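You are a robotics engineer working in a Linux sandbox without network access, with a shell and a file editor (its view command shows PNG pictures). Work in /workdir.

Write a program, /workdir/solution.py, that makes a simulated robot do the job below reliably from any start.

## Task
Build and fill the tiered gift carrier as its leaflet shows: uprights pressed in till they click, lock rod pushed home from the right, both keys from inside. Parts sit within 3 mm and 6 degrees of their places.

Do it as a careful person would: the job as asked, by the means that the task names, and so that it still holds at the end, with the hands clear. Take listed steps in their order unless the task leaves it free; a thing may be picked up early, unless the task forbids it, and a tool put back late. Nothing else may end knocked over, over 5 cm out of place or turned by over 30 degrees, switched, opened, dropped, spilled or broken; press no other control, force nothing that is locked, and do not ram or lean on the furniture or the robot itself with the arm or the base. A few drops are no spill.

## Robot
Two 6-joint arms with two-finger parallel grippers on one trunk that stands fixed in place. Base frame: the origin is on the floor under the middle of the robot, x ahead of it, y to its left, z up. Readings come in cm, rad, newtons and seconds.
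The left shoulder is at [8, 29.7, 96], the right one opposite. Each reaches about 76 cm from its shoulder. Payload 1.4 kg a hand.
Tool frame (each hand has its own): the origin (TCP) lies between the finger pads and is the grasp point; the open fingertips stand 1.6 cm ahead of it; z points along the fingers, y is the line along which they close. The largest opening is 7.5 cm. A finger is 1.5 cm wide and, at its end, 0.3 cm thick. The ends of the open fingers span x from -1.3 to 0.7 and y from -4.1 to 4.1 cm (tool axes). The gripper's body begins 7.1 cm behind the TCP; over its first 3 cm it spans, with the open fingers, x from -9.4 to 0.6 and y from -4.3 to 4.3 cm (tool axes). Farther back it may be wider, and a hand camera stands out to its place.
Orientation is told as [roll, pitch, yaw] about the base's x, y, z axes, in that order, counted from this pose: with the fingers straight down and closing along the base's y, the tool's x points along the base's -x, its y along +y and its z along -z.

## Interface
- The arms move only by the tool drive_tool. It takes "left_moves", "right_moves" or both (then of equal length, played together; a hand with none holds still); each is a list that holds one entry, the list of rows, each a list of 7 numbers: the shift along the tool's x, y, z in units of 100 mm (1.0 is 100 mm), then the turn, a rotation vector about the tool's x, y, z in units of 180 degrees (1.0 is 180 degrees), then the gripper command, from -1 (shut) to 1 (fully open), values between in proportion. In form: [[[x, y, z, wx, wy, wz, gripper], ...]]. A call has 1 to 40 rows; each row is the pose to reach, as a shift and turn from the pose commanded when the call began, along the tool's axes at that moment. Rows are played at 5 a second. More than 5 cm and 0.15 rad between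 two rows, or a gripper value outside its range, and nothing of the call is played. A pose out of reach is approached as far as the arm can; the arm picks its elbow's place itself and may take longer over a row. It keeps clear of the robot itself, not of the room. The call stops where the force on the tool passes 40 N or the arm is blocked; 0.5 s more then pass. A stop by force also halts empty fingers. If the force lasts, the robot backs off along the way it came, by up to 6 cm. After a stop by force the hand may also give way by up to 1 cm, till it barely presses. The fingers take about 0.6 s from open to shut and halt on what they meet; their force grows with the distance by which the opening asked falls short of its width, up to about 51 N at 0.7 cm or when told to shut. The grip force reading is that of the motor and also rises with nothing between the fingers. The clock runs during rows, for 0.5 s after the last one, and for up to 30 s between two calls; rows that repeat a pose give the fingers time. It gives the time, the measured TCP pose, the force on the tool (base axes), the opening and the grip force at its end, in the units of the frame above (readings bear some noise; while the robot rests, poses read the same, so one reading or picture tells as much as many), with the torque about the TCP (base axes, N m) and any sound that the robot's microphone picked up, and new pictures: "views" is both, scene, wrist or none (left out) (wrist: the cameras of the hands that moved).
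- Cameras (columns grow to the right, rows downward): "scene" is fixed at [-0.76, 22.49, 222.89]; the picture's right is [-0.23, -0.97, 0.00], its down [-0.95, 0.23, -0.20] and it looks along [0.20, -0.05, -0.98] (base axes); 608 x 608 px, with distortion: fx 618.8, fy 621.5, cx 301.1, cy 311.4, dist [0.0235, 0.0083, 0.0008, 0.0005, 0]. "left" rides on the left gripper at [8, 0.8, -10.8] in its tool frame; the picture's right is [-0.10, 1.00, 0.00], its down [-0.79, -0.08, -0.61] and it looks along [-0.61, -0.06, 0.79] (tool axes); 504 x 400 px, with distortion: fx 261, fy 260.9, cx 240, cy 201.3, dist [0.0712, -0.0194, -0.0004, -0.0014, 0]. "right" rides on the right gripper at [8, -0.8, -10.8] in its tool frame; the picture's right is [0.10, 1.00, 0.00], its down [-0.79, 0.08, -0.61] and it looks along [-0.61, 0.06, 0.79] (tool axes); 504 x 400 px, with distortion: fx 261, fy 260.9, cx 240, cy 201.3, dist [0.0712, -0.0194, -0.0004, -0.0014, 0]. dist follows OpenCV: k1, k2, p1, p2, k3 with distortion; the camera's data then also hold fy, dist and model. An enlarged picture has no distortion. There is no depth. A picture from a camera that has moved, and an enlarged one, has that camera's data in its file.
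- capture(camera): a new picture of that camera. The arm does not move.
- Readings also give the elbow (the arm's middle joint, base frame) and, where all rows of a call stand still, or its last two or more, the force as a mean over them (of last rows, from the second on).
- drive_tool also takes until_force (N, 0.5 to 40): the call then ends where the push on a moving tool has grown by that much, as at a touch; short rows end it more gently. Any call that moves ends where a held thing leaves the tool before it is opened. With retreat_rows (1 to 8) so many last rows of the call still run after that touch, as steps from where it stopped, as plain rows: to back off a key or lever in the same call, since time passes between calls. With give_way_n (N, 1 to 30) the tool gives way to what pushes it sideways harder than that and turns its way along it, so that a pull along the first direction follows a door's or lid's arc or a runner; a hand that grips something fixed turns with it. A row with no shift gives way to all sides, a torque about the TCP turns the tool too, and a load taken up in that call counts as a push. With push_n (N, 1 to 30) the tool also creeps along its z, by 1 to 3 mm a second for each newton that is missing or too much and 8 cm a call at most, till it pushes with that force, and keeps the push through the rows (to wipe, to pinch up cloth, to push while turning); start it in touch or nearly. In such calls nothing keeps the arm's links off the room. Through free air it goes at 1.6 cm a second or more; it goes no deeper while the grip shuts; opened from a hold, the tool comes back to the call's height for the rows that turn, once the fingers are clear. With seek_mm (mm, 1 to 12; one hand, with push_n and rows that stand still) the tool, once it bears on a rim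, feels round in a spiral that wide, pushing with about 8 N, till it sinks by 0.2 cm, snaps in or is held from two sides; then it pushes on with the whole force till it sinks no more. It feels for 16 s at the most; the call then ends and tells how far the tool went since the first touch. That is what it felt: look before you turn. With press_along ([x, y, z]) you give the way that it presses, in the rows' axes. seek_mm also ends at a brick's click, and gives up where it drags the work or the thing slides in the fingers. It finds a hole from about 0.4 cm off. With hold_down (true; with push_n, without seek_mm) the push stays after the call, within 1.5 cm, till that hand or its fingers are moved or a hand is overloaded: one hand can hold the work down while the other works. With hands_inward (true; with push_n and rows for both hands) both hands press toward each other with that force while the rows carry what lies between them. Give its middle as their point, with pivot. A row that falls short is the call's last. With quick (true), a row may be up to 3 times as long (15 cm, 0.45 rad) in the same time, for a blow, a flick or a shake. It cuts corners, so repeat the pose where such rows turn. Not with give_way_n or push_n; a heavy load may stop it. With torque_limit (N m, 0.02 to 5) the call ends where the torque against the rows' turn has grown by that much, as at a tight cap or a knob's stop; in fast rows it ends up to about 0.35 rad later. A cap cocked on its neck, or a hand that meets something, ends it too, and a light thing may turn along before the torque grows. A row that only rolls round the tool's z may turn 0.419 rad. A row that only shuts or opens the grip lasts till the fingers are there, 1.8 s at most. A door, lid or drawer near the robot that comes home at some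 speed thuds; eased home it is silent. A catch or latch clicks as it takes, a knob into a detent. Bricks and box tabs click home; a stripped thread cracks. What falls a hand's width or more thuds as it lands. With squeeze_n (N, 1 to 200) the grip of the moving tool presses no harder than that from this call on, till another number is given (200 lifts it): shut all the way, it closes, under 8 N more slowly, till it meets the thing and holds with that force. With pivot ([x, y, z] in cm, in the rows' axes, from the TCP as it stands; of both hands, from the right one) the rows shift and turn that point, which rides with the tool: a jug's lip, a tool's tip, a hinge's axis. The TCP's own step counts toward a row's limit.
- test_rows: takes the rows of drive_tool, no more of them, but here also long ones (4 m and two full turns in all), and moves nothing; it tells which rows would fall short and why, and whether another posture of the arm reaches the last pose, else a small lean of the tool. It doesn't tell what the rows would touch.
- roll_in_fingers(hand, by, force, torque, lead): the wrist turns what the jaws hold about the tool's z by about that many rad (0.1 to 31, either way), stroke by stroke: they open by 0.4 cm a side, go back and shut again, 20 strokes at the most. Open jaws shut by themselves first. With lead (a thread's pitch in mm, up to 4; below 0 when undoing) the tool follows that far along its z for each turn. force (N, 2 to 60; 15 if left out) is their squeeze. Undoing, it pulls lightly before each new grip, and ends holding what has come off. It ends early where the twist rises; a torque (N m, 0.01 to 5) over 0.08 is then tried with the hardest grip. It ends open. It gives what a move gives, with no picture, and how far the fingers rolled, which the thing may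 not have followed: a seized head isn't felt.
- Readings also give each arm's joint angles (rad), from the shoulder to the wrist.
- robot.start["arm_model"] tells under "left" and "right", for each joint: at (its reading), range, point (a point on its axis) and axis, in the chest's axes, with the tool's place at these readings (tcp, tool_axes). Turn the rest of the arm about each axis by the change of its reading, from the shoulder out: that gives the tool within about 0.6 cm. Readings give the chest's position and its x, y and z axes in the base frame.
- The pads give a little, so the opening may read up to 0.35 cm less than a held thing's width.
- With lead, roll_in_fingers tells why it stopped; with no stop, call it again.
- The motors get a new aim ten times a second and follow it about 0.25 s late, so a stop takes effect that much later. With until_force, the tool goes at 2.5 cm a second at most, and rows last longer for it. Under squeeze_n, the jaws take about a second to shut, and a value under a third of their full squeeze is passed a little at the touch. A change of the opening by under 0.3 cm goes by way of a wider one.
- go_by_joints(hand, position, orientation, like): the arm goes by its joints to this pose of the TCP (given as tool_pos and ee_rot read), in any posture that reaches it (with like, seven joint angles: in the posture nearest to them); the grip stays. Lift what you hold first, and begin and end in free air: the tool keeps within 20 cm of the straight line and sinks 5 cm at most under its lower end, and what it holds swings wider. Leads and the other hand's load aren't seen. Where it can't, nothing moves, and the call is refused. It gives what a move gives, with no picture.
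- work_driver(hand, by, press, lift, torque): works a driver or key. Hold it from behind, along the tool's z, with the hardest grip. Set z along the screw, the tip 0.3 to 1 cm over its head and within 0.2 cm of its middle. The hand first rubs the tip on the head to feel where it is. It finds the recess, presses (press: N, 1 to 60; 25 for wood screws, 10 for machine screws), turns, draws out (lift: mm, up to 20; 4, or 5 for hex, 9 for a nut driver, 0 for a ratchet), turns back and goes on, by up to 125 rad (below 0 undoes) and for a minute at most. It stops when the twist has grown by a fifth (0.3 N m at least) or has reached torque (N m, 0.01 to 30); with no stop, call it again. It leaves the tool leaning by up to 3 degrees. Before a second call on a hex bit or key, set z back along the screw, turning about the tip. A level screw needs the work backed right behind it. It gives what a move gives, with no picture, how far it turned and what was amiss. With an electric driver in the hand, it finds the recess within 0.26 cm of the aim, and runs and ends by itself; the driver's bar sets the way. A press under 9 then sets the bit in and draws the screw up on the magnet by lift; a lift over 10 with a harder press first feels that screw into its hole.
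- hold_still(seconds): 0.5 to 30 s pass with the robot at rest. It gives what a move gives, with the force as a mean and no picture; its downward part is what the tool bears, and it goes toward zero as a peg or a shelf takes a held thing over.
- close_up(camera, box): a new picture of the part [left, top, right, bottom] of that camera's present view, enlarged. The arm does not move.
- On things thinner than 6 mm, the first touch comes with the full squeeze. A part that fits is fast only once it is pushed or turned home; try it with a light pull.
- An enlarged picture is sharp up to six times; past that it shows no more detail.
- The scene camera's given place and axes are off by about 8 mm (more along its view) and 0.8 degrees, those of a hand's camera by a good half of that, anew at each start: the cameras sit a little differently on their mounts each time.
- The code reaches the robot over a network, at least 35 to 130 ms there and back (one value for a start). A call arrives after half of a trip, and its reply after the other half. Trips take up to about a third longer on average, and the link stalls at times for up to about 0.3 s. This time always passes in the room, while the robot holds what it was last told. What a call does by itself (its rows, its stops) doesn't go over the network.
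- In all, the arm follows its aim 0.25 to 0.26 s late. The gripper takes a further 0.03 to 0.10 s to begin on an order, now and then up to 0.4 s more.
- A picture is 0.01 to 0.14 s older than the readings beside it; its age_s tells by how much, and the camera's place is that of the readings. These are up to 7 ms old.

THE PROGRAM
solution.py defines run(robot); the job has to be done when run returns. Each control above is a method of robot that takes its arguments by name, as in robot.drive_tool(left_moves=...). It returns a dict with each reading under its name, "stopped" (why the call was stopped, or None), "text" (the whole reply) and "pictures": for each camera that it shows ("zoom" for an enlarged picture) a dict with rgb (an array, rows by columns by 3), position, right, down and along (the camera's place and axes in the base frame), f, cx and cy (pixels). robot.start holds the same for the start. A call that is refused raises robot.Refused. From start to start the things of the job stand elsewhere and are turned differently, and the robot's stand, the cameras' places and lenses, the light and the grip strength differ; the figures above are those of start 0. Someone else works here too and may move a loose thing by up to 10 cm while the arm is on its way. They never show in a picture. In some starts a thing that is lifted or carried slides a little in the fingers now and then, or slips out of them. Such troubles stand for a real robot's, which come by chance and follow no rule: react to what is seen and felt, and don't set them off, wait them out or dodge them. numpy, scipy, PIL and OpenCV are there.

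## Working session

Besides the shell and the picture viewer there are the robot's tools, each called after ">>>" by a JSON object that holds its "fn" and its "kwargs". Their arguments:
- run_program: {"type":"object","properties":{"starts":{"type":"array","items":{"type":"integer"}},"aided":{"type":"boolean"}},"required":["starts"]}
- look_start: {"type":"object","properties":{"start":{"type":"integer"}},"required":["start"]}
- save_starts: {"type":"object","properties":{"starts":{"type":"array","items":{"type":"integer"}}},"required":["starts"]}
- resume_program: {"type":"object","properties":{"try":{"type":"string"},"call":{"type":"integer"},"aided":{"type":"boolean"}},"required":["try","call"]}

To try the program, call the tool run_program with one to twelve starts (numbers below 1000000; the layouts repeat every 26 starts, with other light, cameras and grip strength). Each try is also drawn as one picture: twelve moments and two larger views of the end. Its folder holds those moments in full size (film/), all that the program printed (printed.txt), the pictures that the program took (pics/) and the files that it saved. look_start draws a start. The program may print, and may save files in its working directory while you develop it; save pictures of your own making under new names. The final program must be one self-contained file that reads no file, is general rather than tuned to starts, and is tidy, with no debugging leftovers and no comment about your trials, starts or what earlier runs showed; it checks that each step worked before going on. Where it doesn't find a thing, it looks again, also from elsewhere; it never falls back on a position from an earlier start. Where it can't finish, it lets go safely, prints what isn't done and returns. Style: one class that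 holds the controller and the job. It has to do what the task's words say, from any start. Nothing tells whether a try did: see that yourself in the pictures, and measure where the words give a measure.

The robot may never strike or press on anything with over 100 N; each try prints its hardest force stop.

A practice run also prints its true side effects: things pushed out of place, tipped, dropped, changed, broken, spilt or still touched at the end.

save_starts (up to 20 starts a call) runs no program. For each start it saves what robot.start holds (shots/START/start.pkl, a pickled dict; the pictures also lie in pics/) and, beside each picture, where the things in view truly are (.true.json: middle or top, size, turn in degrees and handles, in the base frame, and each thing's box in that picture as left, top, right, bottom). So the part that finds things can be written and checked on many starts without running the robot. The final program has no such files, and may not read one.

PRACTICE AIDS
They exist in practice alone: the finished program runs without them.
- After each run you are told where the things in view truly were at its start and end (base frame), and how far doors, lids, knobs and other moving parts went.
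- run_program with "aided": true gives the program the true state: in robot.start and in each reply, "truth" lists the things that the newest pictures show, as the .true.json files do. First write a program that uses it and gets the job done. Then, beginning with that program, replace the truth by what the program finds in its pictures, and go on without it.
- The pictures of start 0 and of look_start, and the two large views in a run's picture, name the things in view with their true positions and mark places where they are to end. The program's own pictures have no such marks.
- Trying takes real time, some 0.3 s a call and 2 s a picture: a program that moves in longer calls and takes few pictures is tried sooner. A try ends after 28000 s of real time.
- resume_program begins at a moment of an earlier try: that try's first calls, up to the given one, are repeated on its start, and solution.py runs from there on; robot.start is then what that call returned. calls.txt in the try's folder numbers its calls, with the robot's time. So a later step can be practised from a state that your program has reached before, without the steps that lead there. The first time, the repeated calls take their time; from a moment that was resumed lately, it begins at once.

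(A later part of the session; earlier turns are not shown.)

```bash
cd /workdir && cat src/f_class.py src/g_motion.py
```

```text
# ---------------------------------------------------------------- the leaflet

def leaflet():
    """The steps in their order. Places are in the base's frame: x to the right, y away from the robot, z up.

    A part comes in along its path of offsets from the place; it is lined up afresh at each of them.
    """
    steps = []

    def add(name, kind, place, path, support=None, colours=None):
        steps.append(Record(name=name, kind=kind, place=place, path=[np.array(offset, float) for offset in path],
                            support=support, colours=colours, part=None, seat=None, done=False))
        return steps[-1]

    def lowered(*heights):
        return [Z * height for height in heights]

    sides = (('left', -1), ('right', 1))
    uprights = [add(f'{name} upright', 'upright', flat(8.7 * side, 0, 1.8), lowered(3.0, 1.55)) for name, side in sides]
    lower = add('round-welled tray', 'round', flat(0, 0, 1.8), lowered(19.0, 17.4, 14.6, 1.0))
    for depth, y in (('back', 1), ('front', -1)):
        for name, side in sides:
            add(f'{depth} {name} tin', 'tin', flat(3.6 * side, 2.6 * y, 2.8), lowered(5.0, 1.3), lower,
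                ['blue' if side == y else 'green'])
    upper = add('slotted tray', 'slotted', flat(0, 0, 5.7), lowered(15.1, 13.5, 10.7, 1.0), lower)
    for name, x, colours in (('left', -4.6, ['white']), ('right', 4.6, ['white']), ('middle', 0, ['orange', 'gold'])):
        add(f'{name} tea finger', 'finger', flat(x, 0, 6.7), lowered(5.0, 1.3), upper, colours)
    add('lid', 'lid', flat(0, 0, 9.6), lowered(11.2, 9.6, 6.8, 1.0), upper)
    add('lock rod', 'rod', flat(9.28, 0, 11.9), [X * 21.1, X * 19.8, X * 11.9, X * 2.4])
    add('handle bar', 'bar', flat(0, 0, 16.52), lowered(4.8, 3.35))
    for (name, side), upright in zip(sides, uprights):
        add(f'{name} key', 'key', flat(8.1 * side, 0, 17.72, math.pi * (side < 0)),
            [(-2.6 * side, 0, 1.6), (-2.5 * side, 0, 0.3)], upright)
    return steps


class Setback(Exception):
    """Something did not go as planned."""


class CarrierBuilder:
    """Keeps one joint estimate of the arms' errors, the cameras and the parts, and builds the carrier with it."""

    def __init__(self, robot):
        self.robot, start = robot, robot.start
        self.random = np.random.default_rng(0)
        self.kinds, self.steps = all_kinds(), leaflet()
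        self.jaws, self.palm = (jaw_shape(-1), jaw_shape(1)), palm_shape()
        self.links = [block((-4, -4.5, -4), (4, 4.5, 30.5)), block((-5, -4, -4), (3.5, 4, 29)), wrist_shape()]
        self.trunk = block((-30, -38, 0), (13, 38, 125), 0), np.eye(4)
        self.state, self.doubt = np.zeros(0), np.zeros((0, 0))
        self.table = self.add_node(None, flat(0, 0, 74))
        self.loosen(self.table, self.table.local, (0, 0, 0.3), 0)
        self.scene = self.add_camera('scene', None, camera_frame(start['pictures']['scene']), (0.8, 0.8, 1.5), 0.8)
        self.hands = [self.add_hand(name, side) for name, side in (('left', 1), ('right', -1))]
        self.parts = [self.add_part('base', ['wood'])] + [self.add_part(step.kind, step.colours) for step in self.steps]
        self.base, self.limit, self.front, self.clicks = self.parts[0], None, 40.0, 0
        self.note(start)

    # ------------------------------------------------------------ the estimate

    def allot(self, count, variance=0.0):
        start = len(self.state)
        self.state, self.doubt = np.pad(self.state, (0, count)), np.pad(self.doubt, (0, count))
        self.doubt[start:, start:] = variance * np.eye(count)
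        return slice(start, start + count)

    def add_node(self, parent, local, **details):
        return Record(parent=parent, local=local, slot=self.allot(6), arm=None, **details)

    def add_camera(self, name, parent, frame, shifts, turns):
        local = frame if parent is None else inverse(parent.reading) @ frame
        camera = self.add_node(parent, local, name=name, lens=lens_of(self.robot.start['pictures'][name]))
        self.loosen(camera, frame, shifts, turns)
        return camera

    def add_hand(self, name, side):
        start = self.robot.start
        arm = make_arm(start['arm_model'][name], pose(start['chest position']))
        reading, angles = tool_reading(start, name)
        hand = Record(name=name, side=side, arm=arm, parent=None, slot=self.allot(24, 1.0), reading=reading, angles=angles,
                      aim=reading, errors=error_twists(arm, angles), asked=7.5, load=None)
        hand.camera = self.add_camera(name, hand, camera_frame(start['pictures'][name]), (0.3, 0.3, 0.7), 0.35)
        return hand

    def add_part(self, name, colours):
        kind = self.kinds[name]
        return self.add_node(self.table, np.eye(4), name=name, kind=kind, shape=kind.shape, colours=colours or kind.colours,
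                             known=False, failed=[])

    def pose_of(self, node, state=None):
        state = self.state if state is None else state
        if node.arm:
            return screw(node.errors @ state[node.slot]) @ node.reading
        local = node.local @ screw(state[node.slot])
        return self.pose_of(node.parent, state) @ local if node.parent else local

    def rates_of(self, node):
        """The twist of a node for each entry of the state."""
        rates = self.rates_of(node.parent) if node.parent else np.zeros((6, len(self.state)))
        rates[:, node.slot] = node.errors if node.arm else carried(self.pose_of(node))
        return rates

    def loosen(self, node, frame, shifts, turns):
        """Grow the doubt about a node by shifts (cm) along and turns (degrees) about the axes of a frame."""
        twists = carried(inverse(self.pose_of(node))) @ freedom(frame, shifts, turns)
        self.doubt[node.slot, node.slot] += twists @ twists.T

    def attach(self, part, parent, frame, shifts, turns, axes=None):
        """Start afresh with a part that is at about this pose and moves with the parent."""
        part.parent, part.local, part.known = parent, inverse(self.pose_of(parent)) @ frame, True
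        self.state[part.slot] = self.doubt[part.slot] = self.doubt[:, part.slot] = 0
        self.loosen(part, pose(apply(frame, part.shape.middle)) if axes is None else axes, shifts, turns)

    def note(self, reply):
        """Take in the readings. The part of a tool's error that no model explains is renewed as the arm moves."""
        for hand in self.hands:
            reading, angles = tool_reading(reply, hand.name)
            keep = math.exp(-max(0.0, np.linalg.norm(angles - hand.angles) - 0.002) / 0.6)
            rest = slice(hand.slot.stop - 6, hand.slot.stop)
            self.state[rest] *= keep
            self.doubt[rest] *= keep
            self.doubt[:, rest] *= keep
            self.doubt[rest, rest] += (1 - keep ** 2) * np.eye(6)
            hand.reading, hand.angles, hand.errors = reading, angles, error_twists(hand.arm, angles)
            hand.opening = reply[hand.name + '_opening']

    def reading_for(self, hand, tool):
        """What the arm reads when its tool truly has this pose."""
        reading = inverse(self.pose_of(hand) @ inverse(hand.reading)) @ tool
        for _ in range(2):
            angles = joint_angles(hand.arm, reading)
            if np.isfinite(angles).all():
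                reading = screw(-error_twists(hand.arm, angles) @ self.state[hand.slot]) @ tool
        return reading

    def height(self):
        return self.pose_of(self.table)[2, 3]

    def bodies(self, parts):
        return [(part.shape, self.pose_of(part)) for part in parts if part.known]

    def gripper(self, tool, opening):
        jaws = [(jaw, tool @ pose(side * Y * opening / 2)) for jaw, side in zip(self.jaws, (-1, 1))]
        return jaws + [(self.palm, tool)]

    def arm_bodies(self, hand, angles):
        """Blocks around the upper arm, the forearm and the wrist."""
        tool, axes, points = chain(hand.arm, angles)
        wrist = apply(tool, hand.arm.wrist_in_tool)
        frames = []
        for start, end in ((points[1], points[2]), (points[2], points[3]), (wrist, points[3])):
            ahead = unit(end - start)
            frames.append(pose(start, np.array([np.cross(axes[1], ahead), axes[1], ahead]).T))
        return list(zip(self.links, frames))

    def posture(self, hand):
        """The joint angles as they truly are."""
        angles = joint_angles(hand.arm, self.pose_of(hand))
        return angles if np.isfinite(angles).all() else hand.angles

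    def robot_bodies(self, hand):
        return self.gripper(self.pose_of(hand), hand.opening) + self.arm_bodies(hand, self.posture(hand))

    def other(self, hand):
        return self.hands[hand is self.hands[0]]

    # ------------------------------------------------------------ moving

    def call(self, control, **arguments):
        try:
            return getattr(self.robot, control)(**arguments)
        except self.robot.Refused as refusal:
            raise Setback(f'the robot refused: {refusal}') from None

    def play(self, hand, aims, opening=None, **options):
        """Lead the hand's command through these poses."""
        hand.asked = hand.asked if opening is None else opening
        grip = float(np.clip(2 * hand.asked / 7.5 - 1, -1, 1))
        for start in range(0, len(aims), 20):
            moves = [inverse(hand.aim) @ aim for aim in aims[start:start + 20]]
            rows = [[*(move[:3, 3] / 10).tolist(), *(turn_of(move) / math.pi).tolist(), grip] for move in moves]
            reply = self.call('drive_tool', **{hand.name + '_moves': [rows]}, **options)
            self.note(reply)
            self.clicks += any(sound in str(reply.get('heard')) for sound in ('snap', 'click'))
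            hand.aim = hand.reading if reply['stopped'] else hand.aim @ pose(moves[-1][:3, 3], turn(turn_of(moves[-1])))
            if reply['stopped'] or 'leant on' in reply['text']:
                raise Setback(reply['stopped'] or 'the arm touched something')

    def aim_at(self, hand, aim, step=2.0, **options):
        distance, angle = apart(hand.aim, aim)
        count = max(1, math.ceil(max(distance / step, angle / 0.1)))
        self.play(hand, [blend(hand.aim, aim, (k + 1) / count) for k in range(count)], **options)

    def glide(self, hand, tool, step=2.0, **options):
        """Go straight to a true pose of the tool; the command keeps its present lead over the reading."""
        self.aim_at(hand, self.reading_for(hand, tool) @ inverse(hand.reading) @ hand.aim, step, **options)

    def set_jaws(self, hand, opening, **options):
        self.play(hand, [hand.aim], opening, **options)

    def close_in(self, hand, tool, tolerance, point=(0, 0, 0), way=None, tries=4):
        """Correct till a point that rides with the tool is where this pose has it; along the way it matters less.

        False if something holds the hand back.
        """
        free = hand.aim[:3, 3] - hand.reading[:3, 3]
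        for _ in range(tries):
            error = apply(tool, point) - apply(self.pose_of(hand), point)
            if way is not None:
                error -= 0.7 * way * (error @ way)
            if np.linalg.norm(error) < tolerance and apart(tool, self.pose_of(hand))[1] < 0.12 * tolerance:
                break
            self.glide(hand, tool)
            if np.linalg.norm(hand.aim[:3, 3] - hand.reading[:3, 3] - free) > 1.1:
                return False
        return True

    def feel(self, hand, tool, way, press, reach):
        """Go on along the line through a pose till the command leads by `press`, or to `reach` beyond that pose."""
        for _ in range(12):
            gone = (self.pose_of(hand)[:3, 3] - tool[:3, 3]) @ way
            if (hand.aim[:3, 3] - hand.reading[:3, 3]) @ way > press or gone > reach:
                break
            self.glide(hand, shifted(tool, way * (gone + 0.35)), 0.8)

    def obstacles(self, hand, leave=None):
        parts = [part for part in self.parts if part is not leave and part is not hand.load]
        return self.bodies(parts) + self.robot_bodies(self.other(hand)) + [self.trunk]

    def free_gaps(self, points):
        """How far points are above the table and short of the stands behind the parts."""
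        gaps = points[:, 2] - self.height()
        return gaps if self.limit is None else np.minimum(gaps, self.limit[3] - points @ self.limit[:3])

    def path_gaps(self, hand, path, obstacles):
        """The clearance of the hand, its wrist and its load at each posture of a path."""
        held = [(hand.load.shape, inverse(self.pose_of(hand)) @ self.pose_of(hand.load))] if hand.load else []
        skin = skins(self.gripper(np.eye(4), max(hand.opening, hand.asked)) + held)
        points = np.array([np.vstack([apply(chain(hand.arm, angles)[0], skin), skins(self.arm_bodies(hand, angles)[2:])])
                           for angles in path])
        crowd = points.reshape(-1, 3)
        return np.minimum(gap_to(crowd, obstacles), self.free_gaps(crowd)).reshape(len(path), -1).min(1)

    def detours(self, hand, start, goal):
        """Ways (lists of postures) from start to goal: straight, by raised postures, and by poses backed off the ends."""
        ways, ends = [[start, goal]], [chain(hand.arm, angles)[0] for angles in (start, goal)]
        for count in range(300):
            spread = 0.08 + 0.3 * count / 300
            shares = ([self.random.random()], sorted(self.random.random(2) * 0.3 + (0, 0.7)))[count % 2]
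            vias = [start + (goal - start) * share + spread * (self.random.normal(size=6) * 0.7 - (0, 1.2, 0.2, -0.8, 0, 0))
                    for share in shares]
            if count % 3 == 0:
                first, last = (joint_angles(hand.arm, shifted(end, self.random.uniform(0, 14) * Z - self.random.uniform(0, 8) * end[:3, 2]))
                               for end in ends)
                vias = ([first, last], [first, *vias[-1:], last], [*vias[:1], last], [first, *vias[-1:]])[count % 4]
            if np.isfinite(vias).all() and joint_room(hand.arm, np.array([chain(hand.arm, via)[0] for via in vias])).min() > 0.03:
                ways.append([start, *vias, goal])
        return ways

    def route(self, hand, goal):
        """Postures from here to the goal: the shortest way that keeps well clear of everything, or else the freest."""
        start, obstacles = self.posture(hand), self.obstacles(hand)
        ends = np.minimum(self.path_gaps(hand, [start, goal], obstacles), 1.8) - 0.25

        def lengths(way):
            return np.r_[0, np.cumsum(np.linalg.norm(np.diff(way, axis=0) * (50, 45, 35, 25, 20, 12), axis=1) + 1e-6)]

        def along(way, shares):
            return np.array([np.interp(shares * lengths(way)[-1], lengths(way), joint) for joint in np.transpose(way)]).T

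        def want(way, spacing):
            length = lengths(way)[-1]
            shares = np.linspace(0, 1, 2 + math.ceil(length / spacing))
            needed = np.minimum(np.minimum(ends[0] + 0.12 * length * shares, ends[1] + 0.12 * length * shares[::-1]), 1.8)
            return ((needed - self.path_gaps(hand, along(way, shares), obstacles)) / np.maximum(needed, 0.3)).max()

        best, least = None, 0.6
        for way in sorted(self.detours(hand, start, goal), key=lambda way: lengths(way)[-1]):
            if least > 0 and want(way, 9.0) < max(least - 0.03, 0) and (lack := want(way, 2.0)) < least:
                best, least = way, lack
        if best is None:
            raise Setback('the way is not free')
        shares = np.linspace(0, 1, 3 + math.ceil(lengths(best)[-1] / (2.4 if least <= 0 else 1.6)))[1:]
        return along(best, shares - 0.6 * np.sin(2 * math.pi * shares) / (2 * math.pi))

    def travel(self, hand, tool, opening=None):
        """Take the tool through free air to a true pose."""
        if opening is not None and abs(opening - hand.asked) > 0.2:
            self.set_jaws(hand, opening)
        reading = self.reading_for(hand, tool)
        if joint_room(hand.arm, np.array([tool, reading])).min() < 0:
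            raise Setback('the arm does not reach')
        path = self.route(hand, joint_angles(hand.arm, tool))
        leads = np.linspace(np.nan_to_num(joint_angles(hand.arm, hand.aim) - self.posture(hand)),
                            joint_angles(hand.arm, reading) - path[-1], len(path))
        aims, last = [], hand.aim
        for aim in (chain(hand.arm, angles)[0] for angles in path + leads):
            distance, angle = apart(last, aim)
            count = math.ceil(max(distance / 4.8, angle / 0.145, 0.1))
            aims += [blend(last, aim, (k + 1) / count) for k in range(count)]
            last = aim
        self.play(hand, aims)

    def park(self, hand):
        tool = flat(4, 55 * hand.side, 100, 90 * DEG * hand.side) @ pose(rotation=DOWN)
        if apart(self.pose_of(hand), tool)[0] > 4:
            self.travel(hand, tool)
```

```bash
cd /workdir && cat src/h_vision.py src/i_plan.py
```

```text
    # ------------------------------------------------------------ looking

    def picture(self, camera, points=None):
        """A new picture, enlarged so that it just holds the points."""
        size = camera.lens.size
        half, middle = size / 2, size / 2
        if points is not None:
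            pixels, depths = project(Record(frame=self.pose_of(camera), **vars(camera.lens)), points)
            pixels, finest = np.clip(pixels, 0, size), 0.028 * camera.lens.f / max(depths.mean(), 1.0)
            half = min(max((np.ptp(pixels, axis=0) / size).max() + 0.04, 1 / 6, finest), 1) * size / 2
            middle = np.clip((pixels.min(0) + pixels.max(0)) / 2, half, size - half)
        reply = self.call('close_up', camera=camera.name, box=np.r_[middle - half, middle + half].round().astype(int).tolist())
        view = make_view(reply['pictures']['zoom'], self.pose_of(camera))
        view.camera = camera
        return view

    def screens(self, leave=()):
        """All that can hide something: both arms and the parts."""
        parts = [part for part in self.parts if not any(part is other for other in leave)]
        return self.bodies(parts) + [body for hand in self.hands for body in self.robot_bodies(hand)]

    def see(self, view, nodes, least=0.55, others=None):
        """Fit the nodes' shapes to the view together and learn from those that match. Each is told its match."""
        view.frame = self.pose_of(view.camera)
        owners = visible_edges(view, self.bodies(nodes), self.screens(nodes) if others is None else others, -10)
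        amounts = np.bincount(owners.owner, owners.weight, len(nodes))
        for node in nodes:
            node.match, node.amount = 0.0, 0.0
        nodes = [node for node, amount in zip(nodes, amounts) if amount > 6]
        if not nodes:
            return
        rates = np.array([self.rates_of(node) for node in nodes]) - self.rates_of(view.camera)
        sizes, axes = np.linalg.eigh(self.doubt)
        root = axes * np.sqrt(np.maximum(sizes, 0))
        sizes, axes = np.linalg.svd(np.vstack(rates) @ root, full_matrices=False)[1:]
        basis = root @ axes[sizes > 1e-5].T

        def posed(values):
            state = self.state + basis @ values
            back = view.frame @ inverse(self.pose_of(view.camera, state))
            return [(node.shape, back @ self.pose_of(node, state)) for node in nodes]

        result = fit(view, posed, rates @ basis, self.screens(nodes) if others is None else others, least)
        if result:
            self.state = self.state + basis @ result.values
            self.doubt = self.doubt - basis @ (np.eye(len(result.values)) - result.spread) @ basis.T
            view.frame = self.pose_of(view.camera)
            for node, match, amount in zip(nodes, result.matches, result.amounts):
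                node.match, node.amount = match, amount

    def known(self):
        return [part for part in self.parts if part.known]

    def look(self, camera, points=None, suspect=None, shifts=0.5, turns=7):
        """Take a picture and learn from it. If the suspect fits clearly better once it may have shifted, follow it."""
        view, before = self.picture(camera, points), (self.state.copy(), self.doubt.copy())
        self.see(view, self.known())
        if suspect and suspect.amount and suspect.match < 0.85:
            steady, scores = (self.state, self.doubt), [(part.match, part.amount) for part in self.known()]
            (self.state, self.doubt), match = before, suspect.match
            if suspect.parent.arm:
                self.loosen(suspect, self.pose_of(suspect.parent) @ pose(Z), (0.4, 0.02, 0.4), (0.7, 8, 0.7))
            else:
                self.loosen(suspect, pose(apply(self.pose_of(suspect), suspect.shape.middle)), shifts, turns)
            self.see(view, self.known())
            if suspect.match < match + 0.1:
                self.state, self.doubt = steady
                for part, score in zip(self.known(), scores):
                    part.match, part.amount = score
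        return view

    def sight_jaws(self, hand):
        """Learn how a camera sits on its hand from the open jaws."""
        tool = self.pose_of(hand)
        view = self.picture(hand.camera, apply(tool, corners((-2, -4.6, -2), (0.7, 4.6, 2.5))))
        jaws = [self.add_node(hand, inverse(tool) @ frame, shape=shape, known=True)
                for shape, frame in self.gripper(tool, hand.opening)[:2]]
        for jaw in jaws:
            self.loosen(jaw, tool, 0.04, 0.15)
        self.see(view, jaws, 0.5, [])

    def taken(self, shape, frame):
        """Whether a known part already stands there."""
        middle = apply(frame, shape.middle)
        return any(gap_to(middle[None], [(block(other.hull.min(0), other.hull.max(0), 0), place)])[0] < 0.4
                   for other, place in self.bodies(self.parts))

    def find(self, views):
        """Search the views for the parts that aren't known, the large ones first."""
        for names in (('base', 'round', 'slotted', 'lid', 'bar', 'upright'), ('rod', 'finger', 'tin'), ('key',)):
            sorts = {(part.name, *part.colours): part for part in self.parts if not part.known and part.name in names}
            found = []
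            for view in views if sorts else ():
                view.frame = self.pose_of(view.camera)
                colours = without(view, colour_map(view, self.height()), self.bodies(self.parts))
                for sort, part in sorts.items():
                    found += [(quality, sort, view, inverse(view.frame) @ frame) for quality, frame in
                              sightings(view, colours, part.kind, part.kind.rest, part.colours, self.height(), self.screens())]
            for quality, sort, view, local in sorted(found, key=lambda entry: -entry[0]):
                part = next((part for part in self.parts if not part.known and (part.name, *part.colours) == sort), None)
                frame = self.pose_of(view.camera) @ local
                if part and quality > 0.55 and not self.taken(part.shape, frame):
                    self.lay(part, frame, 0.5, 4, view.camera)
                    self.see(view, [part])
                    part.known = part.match > 0.55

    def lay(self, part, frame, shift, swing, camera):
        """Take a part as lying on the table where a camera shows it: it shares the errors of that camera's pose."""
        spot = frame @ inverse(part.kind.rest)
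        point, yaw = pose((*spot[:2, 3], self.height())), yaw_of(spot) % (-math.pi if part.kind.even else 2 * math.pi)
        frame = point @ flat(0, 0, 0, yaw) @ part.kind.rest
        self.attach(part, self.table, frame, (shift, shift, 0.015), (0.1, 0.1, swing))
        rates = carried(inverse(point)) @ (self.rates_of(camera) - self.rates_of(self.table))
        sight = point[:3, 3] - self.pose_of(camera)[:3, 3]
        rates[:3] -= np.outer(sight / sight[2], rates[2])
        rates[3:5] = 0
        spread = np.eye(len(self.state))
        spread[part.slot] += carried(inverse(frame) @ point) @ rates
        self.doubt = spread @ self.doubt @ spread.T

    # ------------------------------------------------------------ planning how to hold a part

    def make_leg(self, part, grips, frames, offsets, costs, spare, back, leans=(0,)):
        """Each grip with the part at each of the frames: the tool poses on the way there, and what each hand makes of them."""
        tools = np.array(frames)[None] @ np.array([grip.tool for grip in grips])[:, None]
        widths = np.array([[grip.width] for grip in grips])
        costs = np.hstack([costs + np.zeros(tools.shape[:2]) + ((widths + 1.5) * lean) ** 2 * 6 for lean in leans])
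        tools = np.hstack([leaned(tools, widths, lean) for lean in leans])
        tools = np.stack([pose(offset) @ tools for offset in [0 * Z, *offsets]] + [tools @ pose(-Z * back)], axis=2)
        room = np.array([joint_room(hand.arm, tools).min(-1) for hand in self.hands])
        cost = np.where((room > 0.07) & (costs < 7), 0.06 / np.maximum(room - 0.04, 0.01), np.inf) + costs
        return Record(part=part, grips=grips, frames=list(frames) * len(leans), tools=tools, cost=cost, spare=spare,
                      checked=np.zeros(cost.shape, bool),
                      obstacles=self.bodies(other for other in self.parts if other is not part) + [self.trunk])

    def check(self, leg, index):
        """Add what the clearances of one way to hold the part cost."""
        hand, grip, least = self.hands[index[0]], leg.grips[index[1]], 9.0
        tools, own = leg.tools[index[1:]], [(leg.part.shape, leg.frames[index[2]])]
        for number, tool in enumerate(tools):
            movers = self.gripper(tool, grip.width + 2 * leg.spare)
            least = min(least, gap_between(movers, leg.obstacles), gap_between(movers, own) + 0.3 if number == 0 else 9)
            if least < 0.15:
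                break
            body, arm = skins(movers), self.arm_bodies(hand, joint_angles(hand.arm, tool))[1:]
            body = body[np.linalg.norm(body - tool[:3, 3], axis=1) > 4.5]
            least = min(least, self.free_gaps(body).min() - 0.3, gap_between(arm, leg.obstacles[:-1]) - 0.9)
        leg.checked[index] = True
        leg.cost[index] += 2.0 * max(0.0, 0.7 - least) ** 2 / least if least >= 0.15 else np.inf

    def grip_costs(self, part, grips):
        """For each hand and grip; those like one that has failed cost more."""
        costs = np.array([[grip.cost for grip in grips]] * 2)
        for hand, tool in part.failed:
            costs[int(hand is self.hands[1])] += [2.0 * math.exp(-(apart(tool, grip.tool)[1] / 0.25) ** 2) for grip in grips]
        return costs

    def best_of(self, leg, costs):
        """The cheapest way to do a single leg: the hand, its pose and the part's."""
        for _ in range(1500):
            totals = leg.cost + costs[..., None]
            index = np.unravel_index(totals.argmin(), totals.shape)
            if not np.isfinite(totals[index]):
                break
            if leg.checked[index]:
                return self.hands[index[0]], leg.tools[index[1:]][0], leg.frames[index[2]]
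            self.check(leg, index)
        raise Setback('no hand gets there')

    def cheapest(self, part, pick, place, stage=None):
        """The cheapest way from the pick to the place, by way of a second grip at the stage if there is one."""
        grips = self.grip_costs(part, part.kind.grips)
        for _ in range(5000):
            first, second = pick.cost.min(-1) + grips, place.cost.min(-1) + grips
            if stage is None:
                totals = first + place.cost.min(-1)
                taking = giving = np.unravel_index(totals.argmin(), totals.shape)
                uses = []
            else:
                halves = [(half[..., None] + stage.cost).reshape(-1, len(stage.frames)) for half in (first, second)]
                totals = halves[0].min(0) + halves[1].min(0)
                taking, giving = (np.unravel_index(half[:, totals.argmin()].argmin(), first.shape) for half in halves)
                uses = [(stage, (*taking, totals.argmin())), (stage, (*giving, totals.argmin()))]
            if not np.isfinite(totals.min()):
                break
            uses = [(pick, (*taking, pick.cost[taking].argmin())), *uses, (place, (*giving, place.cost[giving].argmin()))]
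            waiting = [(leg, index) for leg, index in (uses[0], uses[-1], *uses[1:-1]) if not leg.checked[index]]
            if not waiting:
                (_, start), (leg, end) = uses[:2]
                return Record(part=part, cost=totals.min(), hand=self.hands[taking[0]], grip=part.kind.grips[taking[1]],
                              pick=pick.tools[start[1:]][0], goal=leg.frames[end[2]], staged=stage is not None)
            self.check(*waiting[0])
        return None

    def places(self, part, step):
        """The poses, in the base's frame, in which the part may be let go, and their costs."""
        places = [(step.place @ twin, 0.0) for twin in part.kind.twins]
        if part.name == 'key':
            places = [(step.place @ pose((-short, 0, 0.06), turn(Y * 2 * DEG)), short ** 2) for short in (0.9, 1.3)]
        if part.name in ('finger', 'tin') and step.place[0, 3]:
            for lean in (7 * DEG, 12 * DEG):
                tipped = pose(Z * part.shape.hull[:, 0].max() * math.sin(lean), turn(-Y * lean * np.sign(step.place[0, 3])))
                places += [(step.place @ tipped @ twin, 40 * lean ** 2) for twin in part.kind.twins]
        return places

    def stages(self, part):
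        """Free spots on the table, near the robot, where the part could be set down for another grip."""
        others, spots = self.bodies(other for other in self.parts if other is not part), []
        for x, y, yaw in self.random.uniform((self.front, -42, 0), (50, 42, 2 * math.pi), (1500, 3)):
            frame = flat(x, y, self.height(), yaw) @ part.kind.rest
            points = apply(frame, part.shape.skin)
            if len(spots) < 150 and points[:, 0].min() > self.front + 1 and gap_to(points, others).min() > 1.5:
                spots.append(frame)
        return spots

    def plan(self, part, step, patient=True):
        """How to take a part to its place, or to a spot from which another grip can."""
        base = self.site(step)
        frames, costs = zip(*self.places(part, step))
        path = [offset + (step.place[:3, 3] - frames[0][:3, 3]) * (1, 1, 0) for offset in step.path]
        offsets = [base[:3, :3] @ offset for offset in path]
        offsets += [offsets[0] * share for share in (0.25, 0.5, 0.75) if np.linalg.norm(offsets[0]) > 8]
        kind, lying = part.kind, [self.pose_of(part) @ twin for twin in part.kind.twins[:None if part.kind.even else 1]]
        pick = self.make_leg(part, kind.grips, lying, [Z * 2.5], 0.0, 0.5, 5.0, kind.leans)
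        place = self.make_leg(part, kind.grips, [base @ frame for frame in frames], offsets, np.array(costs), 0.3, 0.0)
        plans = [self.cheapest(part, pick, place)]
        if plans[0] is None or plans[0].cost > 6 and patient:
            spots = self.stages(part)
            if spots:
                plans.append(self.cheapest(part, pick, place, self.make_leg(part, kind.grips, spots, [Z * 2.5], 1.5, 0.5, 5.0)))
        best = min((plan for plan in plans if plan), key=lambda plan: plan.cost, default=None)
        if best:
            best.path = [shifted(inverse(base) @ best.goal, offset) for offset in path + [0 * Z]]
        return best

    def fence(self):
        """The stands rise just behind the parts as they were laid out: keep the hands short of there."""
        rows = [self.pose_of(part) @ inverse(part.kind.rest) for part in self.parts if part.known and part.shape.radius > 8]
        yaw = np.median([(yaw_of(row) + math.pi / 4) % (math.pi / 2) - math.pi / 4 for row in rows])
        away = turn(Z * yaw / 2) @ X
        points = skins(self.bodies(self.parts))
        self.limit, self.front = np.r_[away, (points @ away).max() + 4.0], points[:, 0].min()

    def site(self, step):
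        """The base's frame, as the part that bears this step's part has it."""
        return self.pose_of(step.support.part) @ inverse(step.support.seat) if step.support else self.pose_of(self.base)

    def choose(self, step, patient):
        """The best plan among the loose parts that would do for a step."""
        parts = [part for part in self.known() if part.name == step.kind and step.colours in (None, part.colours)
                 and not any(other.part is part for other in self.steps)]
        astray = [part for part in parts if part.parent is self.base]
        plans = [plan for plan in (self.plan(part, step, patient) for part in astray or parts) if plan]
        if not plans:
            raise Setback('no hand can take it there' if parts else 'it is not found')
        return min(plans, key=lambda plan: plan.cost)
```

```bash
cd /workdir && cat src/j_job.py
```

```text
    # ------------------------------------------------------------ keeping track of the parts

    def lost(self):
        return [part for part in self.parts if not part.known]

    def around(self, part, margin=3.0):
        return apply(self.pose_of(part), corners(part.shape.hull.min(0) - margin, part.shape.hull.max(0) + margin))

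    def review(self, views):
        """Forget the loose parts that the views don't show where they were, and search them for all that is lost."""
        for view in views:
            self.see(view, self.known())
            for part in self.known():
                if part.parent is self.table and part is not self.base and part.amount > 15 and part.match < 0.35:
                    part.known = False
        self.find(views)

    def overview(self):
        for hand in self.hands:
            if not hand.load:
                self.park(hand)
        if self.base.known:
            for _ in range(2):
                self.look(self.scene, self.around(self.base, 12), self.base, (4, 4, 0), (0, 0, 12))
        self.review([self.picture(self.scene, ring((45, y, self.height()), Z, 30)) for y in (-42, 0, 42)])

    def scan(self, x, y):
        """Look down on the table from high above this spot."""
        hand = self.hands[int(y < 0)]
        spot = flat(x, y, self.height() + 22, math.atan2(y - 30 * hand.side, x) / 2)
        tools = np.array([spot @ pose(rotation=turn(-Y * tilt * DEG) @ DOWN) for tilt in range(0, 41, 10)])
        with suppress(Setback):
            self.park(self.other(hand))
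            self.travel(hand, tools[np.minimum(joint_room(hand.arm, tools), 0.1).argmax()], 7.5)
            self.review([self.picture(hand.camera)])

    def search_table(self):
        """Look for the lost parts from ever farther off the places where they were seen last."""
        spots = [(x, y) for x in (30, 46) for y in (-52, -36, -20, -6, 6, 20, 36, 52)]
        while spots and self.lost():
            last = self.pose_of(self.lost()[0])[:2, 3]
            spots.sort(key=lambda spot: np.linalg.norm(last - spot))
            self.scan(*spots.pop(0))

    def survey(self):
        for hand in self.hands:
            self.sight_jaws(hand)
        self.overview()
        self.fence()
        for y in (-30, -5, 30, 5):
            self.scan(38, y)
        self.search_table()
        if not self.base.known:
            raise Setback('the base is not found')
        self.fence()

    # ------------------------------------------------------------ taking and letting go

    def take(self, plan):
        part, hand, grip = plan.part, plan.hand, plan.grip
        planned = self.pose_of(part)
        hold = inverse(planned) @ plan.pick
        self.park(self.other(hand))
        self.travel(hand, plan.pick @ pose(-5 * Z), min(7.5, grip.width + 1.0))
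        self.loosen(part, pose(apply(planned, part.shape.middle)), (0.2, 0.2, 0), (0, 0, 2))
        self.review([self.picture(hand.camera)])
        for back in (2.0, 0.0):
            if part.known:
                self.look(hand.camera, self.around(part), part, (0.5, 0.5, 0), (0, 0, 7))
                part.known = part.match > 0.5
            if not part.known or apart(planned @ hold, self.pose_of(part) @ hold)[0] > 1.5:
                raise Setback('it has been moved')
            if gap_between(self.gripper(self.pose_of(part) @ hold, hand.opening), self.obstacles(hand, part)) < 0:
                raise Setback('something lies in the way')
            self.glide(hand, self.pose_of(part) @ hold @ pose(-back * Z), 1.0)
        self.close_in(hand, self.pose_of(part) @ hold, 0.12, TIP * Z)
        self.set_jaws(hand, 0.0, squeeze_n=part.kind.squeeze)
        tool = self.pose_of(hand)
        miss = apply(inverse(tool) @ self.pose_of(part) @ hold, TIP * Z) - TIP * Z
        self.attach(part, hand, tool @ pose(miss * (1, 0, 1)) @ inverse(grip.tool), (0.12, 0.06, 0.12), (1.5, 3, 1.5), tool)
        hand.load, hand.width = part, grip.width
        self.check_grip(hand)
        self.glide(hand, shifted(tool, 3 * Z), 1.0)
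        self.check_load(hand)

    def holds(self, hand):
        return hand.load is not None and hand.opening > max(0.15, hand.width - 0.6)

    def check_grip(self, hand):
        if not self.holds(hand) or hand.opening > hand.width + 0.4:
            raise Setback('it is not held as it should be')

    def check_load(self, hand):
        """Make sure of the load, and of how it sits in the jaws."""
        self.check_grip(hand)
        self.look(hand.camera, self.around(hand.load), hand.load)
        if hand.load.match < 0.4:
            raise Setback('it has shifted in the jaws')

    def withdraw(self, hand, distance=4.0):
        """Take the hand off the work along the freest of a few straight ways."""
        tool, obstacles = self.pose_of(hand), self.obstacles(hand)

        def worth(way):
            tools = np.array([shifted(tool, way * distance * share) for share in (0.12, 0.25, 0.5, 0.75, 1)])
            gaps = [gap_between(self.gripper(other, hand.opening), obstacles) for other in tools]
            return min(gaps) + 0.05 * sum(gaps) - (joint_room(hand.arm, tools).min() < 0.02)

        self.glide(hand, shifted(tool, distance * max((-tool[:3, 2], Z, unit(Z - tool[:3, 2])), key=worth)), 1.0)

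    def let_go(self, hand, parent, frame):
        part, hand.load = hand.load, None
        self.attach(part, parent, frame, 0.15, 1.5)
        self.set_jaws(hand, hand.width + 0.7)
        self.withdraw(hand)

    def set_down(self, hand, frame):
        """Lay the load on the table."""
        part = hand.load
        self.travel(hand, self.tool_for(hand, shifted(frame, 2.5 * Z)))
        self.look(hand.camera, None, part)
        self.advance(hand, self.tool_for(hand, shifted(frame, -0.1 * Z)), -Z, searches=0)
        self.let_go(hand, self.table, frame)
        self.lay(part, frame, 0.3, 3, hand.camera)
        self.look(hand.camera, self.around(part), part, (0.7, 0.7, 0), (0, 0, 10))

    def put_away(self, hand):
        """Lay the load on any free spot that this grip allows."""
        part = hand.load
        grip = Record(tool=inverse(self.pose_of(part)) @ self.pose_of(hand), width=hand.width)
        spots = self.stages(part)
        leg = self.make_leg(part, [grip], spots, [Z * 2.5], [0.02 * apart(spot, self.pose_of(part))[0] for spot in spots], 0.4, 4.0)
        self.set_down(hand, self.best_of(leg, np.array([[0 if other is hand else np.inf] for other in self.hands]))[2])

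    def recover(self):
        """After a setback: free the hands and find out where everything is."""
        for hand in self.hands:
            with suppress(Setback):
                if apart(hand.aim, hand.reading)[0] > 1.1:
                    self.aim_at(hand, blend(hand.aim, hand.reading, 0.7))
                if hand.load and not self.holds(hand):
                    hand.load.known, hand.load = False, None
                    self.set_jaws(hand, hand.width + 0.7)
                if self.path_gaps(hand, [self.posture(hand)], self.obstacles(hand))[0] < 1.5:
                    self.withdraw(hand)
        self.overview()
        for hand in self.hands:
            if hand.load:
                self.put_away(hand)
                self.overview()
        self.search_table()

    # ------------------------------------------------------------ fitting a part

    def tool_for(self, hand, frame):
        """The pose of the tool at which its load has this one."""
        return frame @ inverse(self.pose_of(hand.load)) @ self.pose_of(hand)

    def wiggle(self, hand, way, radius):
        """Lead the command out across the way and back in again, in two turns of a spiral."""
        aside, shares = np.linalg.svd(way[None])[2][1:], np.linspace(0, 1, 21)[1:, None]
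        angles = 2 * math.pi * (2 * shares + self.random.random())
        offsets = radius * np.sin(math.pi * shares ** 0.7) * np.c_[np.cos(angles), np.sin(angles)] @ aside
        self.play(hand, [shifted(hand.aim, offset) for offset in offsets])

    def advance(self, hand, tool, way, point=(0, 0, 0), slack=0.15, enough=0.3, searches=5):
        """Go on to a pose in moves that keep a point on its line; tell whether less than `enough` of the way is left.

        The command leads by a centimetre at the most. Where the hand is held back, it slides about under that light push.
        """
        def way_left():
            return (apply(tool, point) - apply(self.pose_of(hand), point)) @ way

        start = left = least = way_left()
        lead, stalls, searched = 0.0, 0, 0
        while left > slack and stalls < 14 and apart(hand.aim, hand.reading)[0] < 2.0:
            stride = min(left, 2.5, 0.35 + start - left) if lead < 0.4 else min(left, 0.35, 1.0 - lead)
            if lead > 0.8 and stalls >= 2 * searched + 2:
                if searched == (min(searches, 1) if left < enough else searches):
                    break
                self.wiggle(hand, way, 0.45 + 0.14 * searched)
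                stride, searched = 0.0, searched + 1
            else:
                self.glide(hand, shifted(tool, -way * (left - stride)), 0.8)
            gain, left = left - way_left(), way_left()
            lead = max(0.0, lead + stride - gain) * (0.6 if gain > 0.25 else 1)
            stalls, searched, least = (0, 0, left) if left < least - 0.25 else (stalls + 1, searched, least)
        if lead > 0.5:
            self.aim_at(hand, shifted(hand.aim, -way * (lead - 0.3)))
        return left < enough

    def nose(self, hand, place, way):
        """The corners of the load that go first, in the tool's frame."""
        hull = hand.load.shape.hull
        depths = hull @ (place[:3, :3].T @ way)
        return apply(inverse(self.pose_of(hand)) @ self.pose_of(hand.load), hull[depths > depths.max() - 0.6])

    def check_carrier(self):
        """The last picture must have shown the carrier where it is thought to be."""
        parts = [part for part in self.known() if part is self.base or part.parent is self.base]
        if sum((part.match - 0.45) * part.amount for part in parts) < -3:
            raise Setback('the carrier has moved')

    def line_up(self, hand, step, place, way, tolerance):
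        """Bring the load to a pose in the base's frame, looking and correcting in turn."""
        heading = self.site(step)[:3, :3] @ way
        for _ in range(4):
            nose, tool, free = self.nose(hand, place, way), self.tool_for(hand, self.site(step) @ place), hand.aim @ inverse(hand.reading)
            if joint_room(hand.arm, tool) < 0:
                raise Setback('the arm does not reach')
            there = self.close_in(hand, tool, tolerance, nose.mean(0), heading)
            if not there:
                self.aim_at(hand, shifted(free @ hand.reading, -0.9 * heading), 0.8)
                self.shaken(hand)
            self.check_grip(hand)
            spot = apply(self.pose_of(hand), nose)
            focus = corners(spot.min(0) - 5, spot.max(0) + 5)
            self.look(self.scene, focus, self.base, (0.5, 0.5, 0), (0, 0, 3))
            self.look(hand.camera, focus, hand.load)
            self.check_carrier()
            change = apply(self.tool_for(hand, self.site(step) @ place), nose) - apply(tool, nose)
            if there and np.linalg.norm(change, axis=1).max() < 1.5 * tolerance:
                return

    def snap_in(self, hand, point, clicks, most=30):
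        """Press down at a point that rides with the tool, ever harder, till there is another click; then ease off."""
        start, free = hand.reading, hand.aim
        for _ in range(most // 3):
            if self.clicks == clicks:
                upright = pose(apply(hand.reading, point)) @ pose(rotation=start[:3, :3]) @ pose(-point)
                lead = joint_angles(hand.arm, hand.aim) + bends(hand.arm, hand.angles, apply(hand.reading, point), -3 * Z)
                lead += 0.5 * (joint_angles(hand.arm, upright) - joint_angles(hand.arm, hand.reading))
                self.aim_at(hand, chain(hand.arm, lead)[0], 0.6)
        self.aim_at(hand, hand.reading @ inverse(start) @ shifted(free, 0.4 * Z), 1.0)

    def shaken(self, hand):
        """After a touch, the base may have moved on the table, the parts in their places and the load in the jaws."""
        self.loosen(self.base, self.pose_of(self.base), (0.15, 0.15, 0), (0, 0, 0.7))
        for step in self.steps:
            if step.done and step.kind in ('round', 'slotted', 'lid'):
                self.loosen(step.part, self.pose_of(step.part), (0.03, 0.03, 0), (0, 0, 0.2))
        if hand.load:
            self.loosen(hand.load, self.pose_of(hand), (0.1, 0.02, 0.1), (0.3, 2, 0.3))

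    def pass_gate(self, hand, step, gate, goal, way, last):
        """Line the load up at a gate and take it on to the next."""
        for _ in range(4):
            self.line_up(hand, step, gate, way, 0.15)
            site, start, clicks = self.site(step), hand.aim, self.clicks
            point, pressed = self.nose(hand, goal, way).mean(0), step.kind == 'upright'
            tool = self.tool_for(hand, site @ goal)
            if step.kind == 'key':
                self.feel(hand, self.pose_of(hand), -Z, 0.6, 0.8)
                self.aim_at(hand, shifted(hand.aim, 0.3 * Z))
                tool[2, 3] = self.pose_of(hand)[2, 3]
            through = self.advance(hand, tool, site[:3, :3] @ way, point, 0.45 if pressed else 0.15, hand.load.kind.engaged)
            if through and pressed:
                self.snap_in(hand, point, clicks)
                through = self.clicks > clicks
            self.shaken(hand)
            if through and last and not pressed:
                self.look(hand.camera, self.around(hand.load), hand.load)
                nose = self.nose(hand, goal, way)
                left = (apply(self.tool_for(hand, self.site(step) @ goal), nose) - apply(self.pose_of(hand), nose)) @ site[:3, :3] @ way
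                through = left.max() < hand.load.kind.engaged + 0.15
            if through:
                return
            self.aim_at(hand, start, 0.8)
        raise Setback('it does not go in')

    def insert(self, plan, step):
        hand, part, path = plan.hand, plan.part, plan.path
        way = np.round(unit(path[-1][:3, 3] - path[-2][:3, 3]))
        if apart(self.pose_of(part), self.site(step) @ path[-2])[0] > 4.5:
            self.travel(hand, self.tool_for(hand, self.site(step) @ path[0]))
            self.shaken(hand)
            self.check_load(hand)
            self.line_up(hand, step, path[0], way, 0.4)
            gates = path[1:]
        else:
            gates = path[-2:]
        try:
            for gate, goal in zip(gates, gates[1:]):
                self.pass_gate(hand, step, gate, goal, way, goal is path[-1])
        except Setback:
            self.back_out(hand, step, path)
            raise
        step.seat = min((step.place @ twin for twin in part.kind.twins), key=lambda place: apart(place, path[-1])[1])
        step.part = part
        self.let_go(hand, self.base, self.site(step) @ (path[-1] if step.kind == 'key' else step.seat))

    def back_out(self, hand, step, path):
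        """Take the load out again by the way it came."""
        if self.holds(hand):
            here = apart(self.pose_of(hand.load), self.site(step) @ path[-1])[0]
            for gate in path[-2::-1]:
                if apart(gate, path[-1])[0] > here:
                    self.glide(hand, self.tool_for(hand, self.site(step) @ gate), 0.8)

    def misfit(self, step):
        """How far a part is from its place, along its own axes, and by what angle its axis is off."""
        error = inverse(self.site(step) @ step.seat) @ self.pose_of(step.part)
        axis = X if step.kind == 'rod' else Z
        angle = math.acos(min(1.0, axis @ error[:3, :3] @ axis)) if len(step.part.kind.twins) > 2 else apart(error, np.eye(4))[1]
        return apply(error, step.part.shape.middle) - step.part.shape.middle, angle

    def nudge(self, hand, start, end, way, press):
        """Push with the fingertips from one pose to another and on to a stop, then come back."""
        self.close_in(hand, shifted(start, -0.6 * way), 0.15, TIP * Z, way)
        free = hand.aim
        self.feel(hand, start, way, press, 0.5 * (end[:3, 3] - start[:3, 3]) @ way)
        self.feel(hand, end, way, press, 1.2)
        self.aim_at(hand, free, 0.8)

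    def push_home(self, step):
        """Push a part to its stop with the tips of the shut jaws."""
        part, site = step.part, self.site(step)
        way = site[:3, :3] @ unit(-step.path[-1] * (1, 1, 0))
        frames = [site @ step.place @ twin for twin in part.kind.twins]
        leg = self.make_leg(part, part.kind.pushes, frames, [0.3 * way, -2 * way, 2 * Z - 2 * way], 0.0, 0.0, 0.0)
        parked = [[0.5 * (apart(self.pose_of(hand), site)[0] > 40)] for hand in self.hands]
        hand, tool, _ = self.best_of(leg, self.grip_costs(part, part.kind.pushes) + parked)
        tool, back = inverse(site) @ tool, part.shape.middle + inverse(site @ step.seat)[:3, :3] @ -way * part.shape.radius
        self.park(self.other(hand))
        self.travel(hand, shifted(site @ tool, 2 * Z - 2 * way), 0.0)
        for press in (0.9, 1.2, 1.2, 1.5, None):
            self.look(hand.camera, self.around(part), part, 0.3, 4)
            self.look(self.scene, self.around(part))
            offset, angle = self.misfit(step)
            if press is None or press > 1 and np.linalg.norm(offset[:2]) < 0.15 and angle < 2.5 * DEG:
                break
            site = self.site(step)
            self.nudge(hand, shifted(site @ tool, apply(self.pose_of(part), back) - apply(site @ step.seat, back)), site @ tool, way, press)
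            self.attach(part, self.base, site @ step.seat, (0.2, 0.06, 0.06), (0.5, 0.5, 0.2 + 1.5 * part.kind.play[1]), site @ step.seat)
            self.shaken(hand)
        self.withdraw(hand)

    def confirm(self, step):
        """See that a part sits in its place; one that doesn't counts as loose again."""
        part, seat = step.part, self.site(step) @ step.seat
        hand = min(self.hands, key=lambda hand: apart(self.pose_of(hand), seat)[0])
        shown = support = 0.0
        for camera in (hand.camera, self.scene):
            self.look(camera, self.around(part), part)
            shown, support = shown + part.amount, support + part.amount * part.match
        offset, angle = self.misfit(step)
        if support < 0.45 * shown or np.linalg.norm(offset) > 0.4 or angle > 5 * DEG:
            step.part, part.known = None, support >= 0.45 * shown
            raise Setback('it does not sit in its place')
        shift, swing = part.kind.play
        self.attach(part, self.base, self.site(step) @ step.seat, (shift, shift, 0.03), (0.2, 0.2, swing))
        step.done = True

    # ------------------------------------------------------------ the job

    def attempt(self, step):
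        for number in range(4):
            if step.part is None:
                plan = self.choose(step, number == 0)
                try:
                    self.take(plan)
                    self.set_down(plan.hand, plan.goal) if plan.staged else self.insert(plan, step)
                except Setback:
                    plan.part.failed.append((plan.hand, plan.grip.tool))
                    raise
        if step.part is None:
            raise Setback('no grip serves')
        if step.part.kind.pushes:
            self.push_home(step)
        self.confirm(step)

    def do(self, step):
        for number in range(8):
            try:
                if number or self.lost():
                    self.recover()
                return self.attempt(step)
            except Setback as trouble:
                print(f'{step.name}: {trouble}')
        raise Setback(f'the {step.name} could not be fitted')

    def finish(self):
        """Leave the hands empty and clear of the work."""
        for _ in range(3):
            with suppress(Setback):
                if any(hand.load for hand in self.hands):
                    self.recover()
                for hand in self.hands:
                    self.park(hand)
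                return

    def build(self):
        try:
            self.survey()
            for step in self.steps:
                self.do(step)
        except Setback as trouble:
            print(f'Stopped: {trouble}')
        self.finish()
        missing = [step.name for step in self.steps if not step.done]
        print('Not done: ' + ', '.join(missing) if missing else 'The carrier is built.')


def run(robot):
    CarrierBuilder(robot).build()
```

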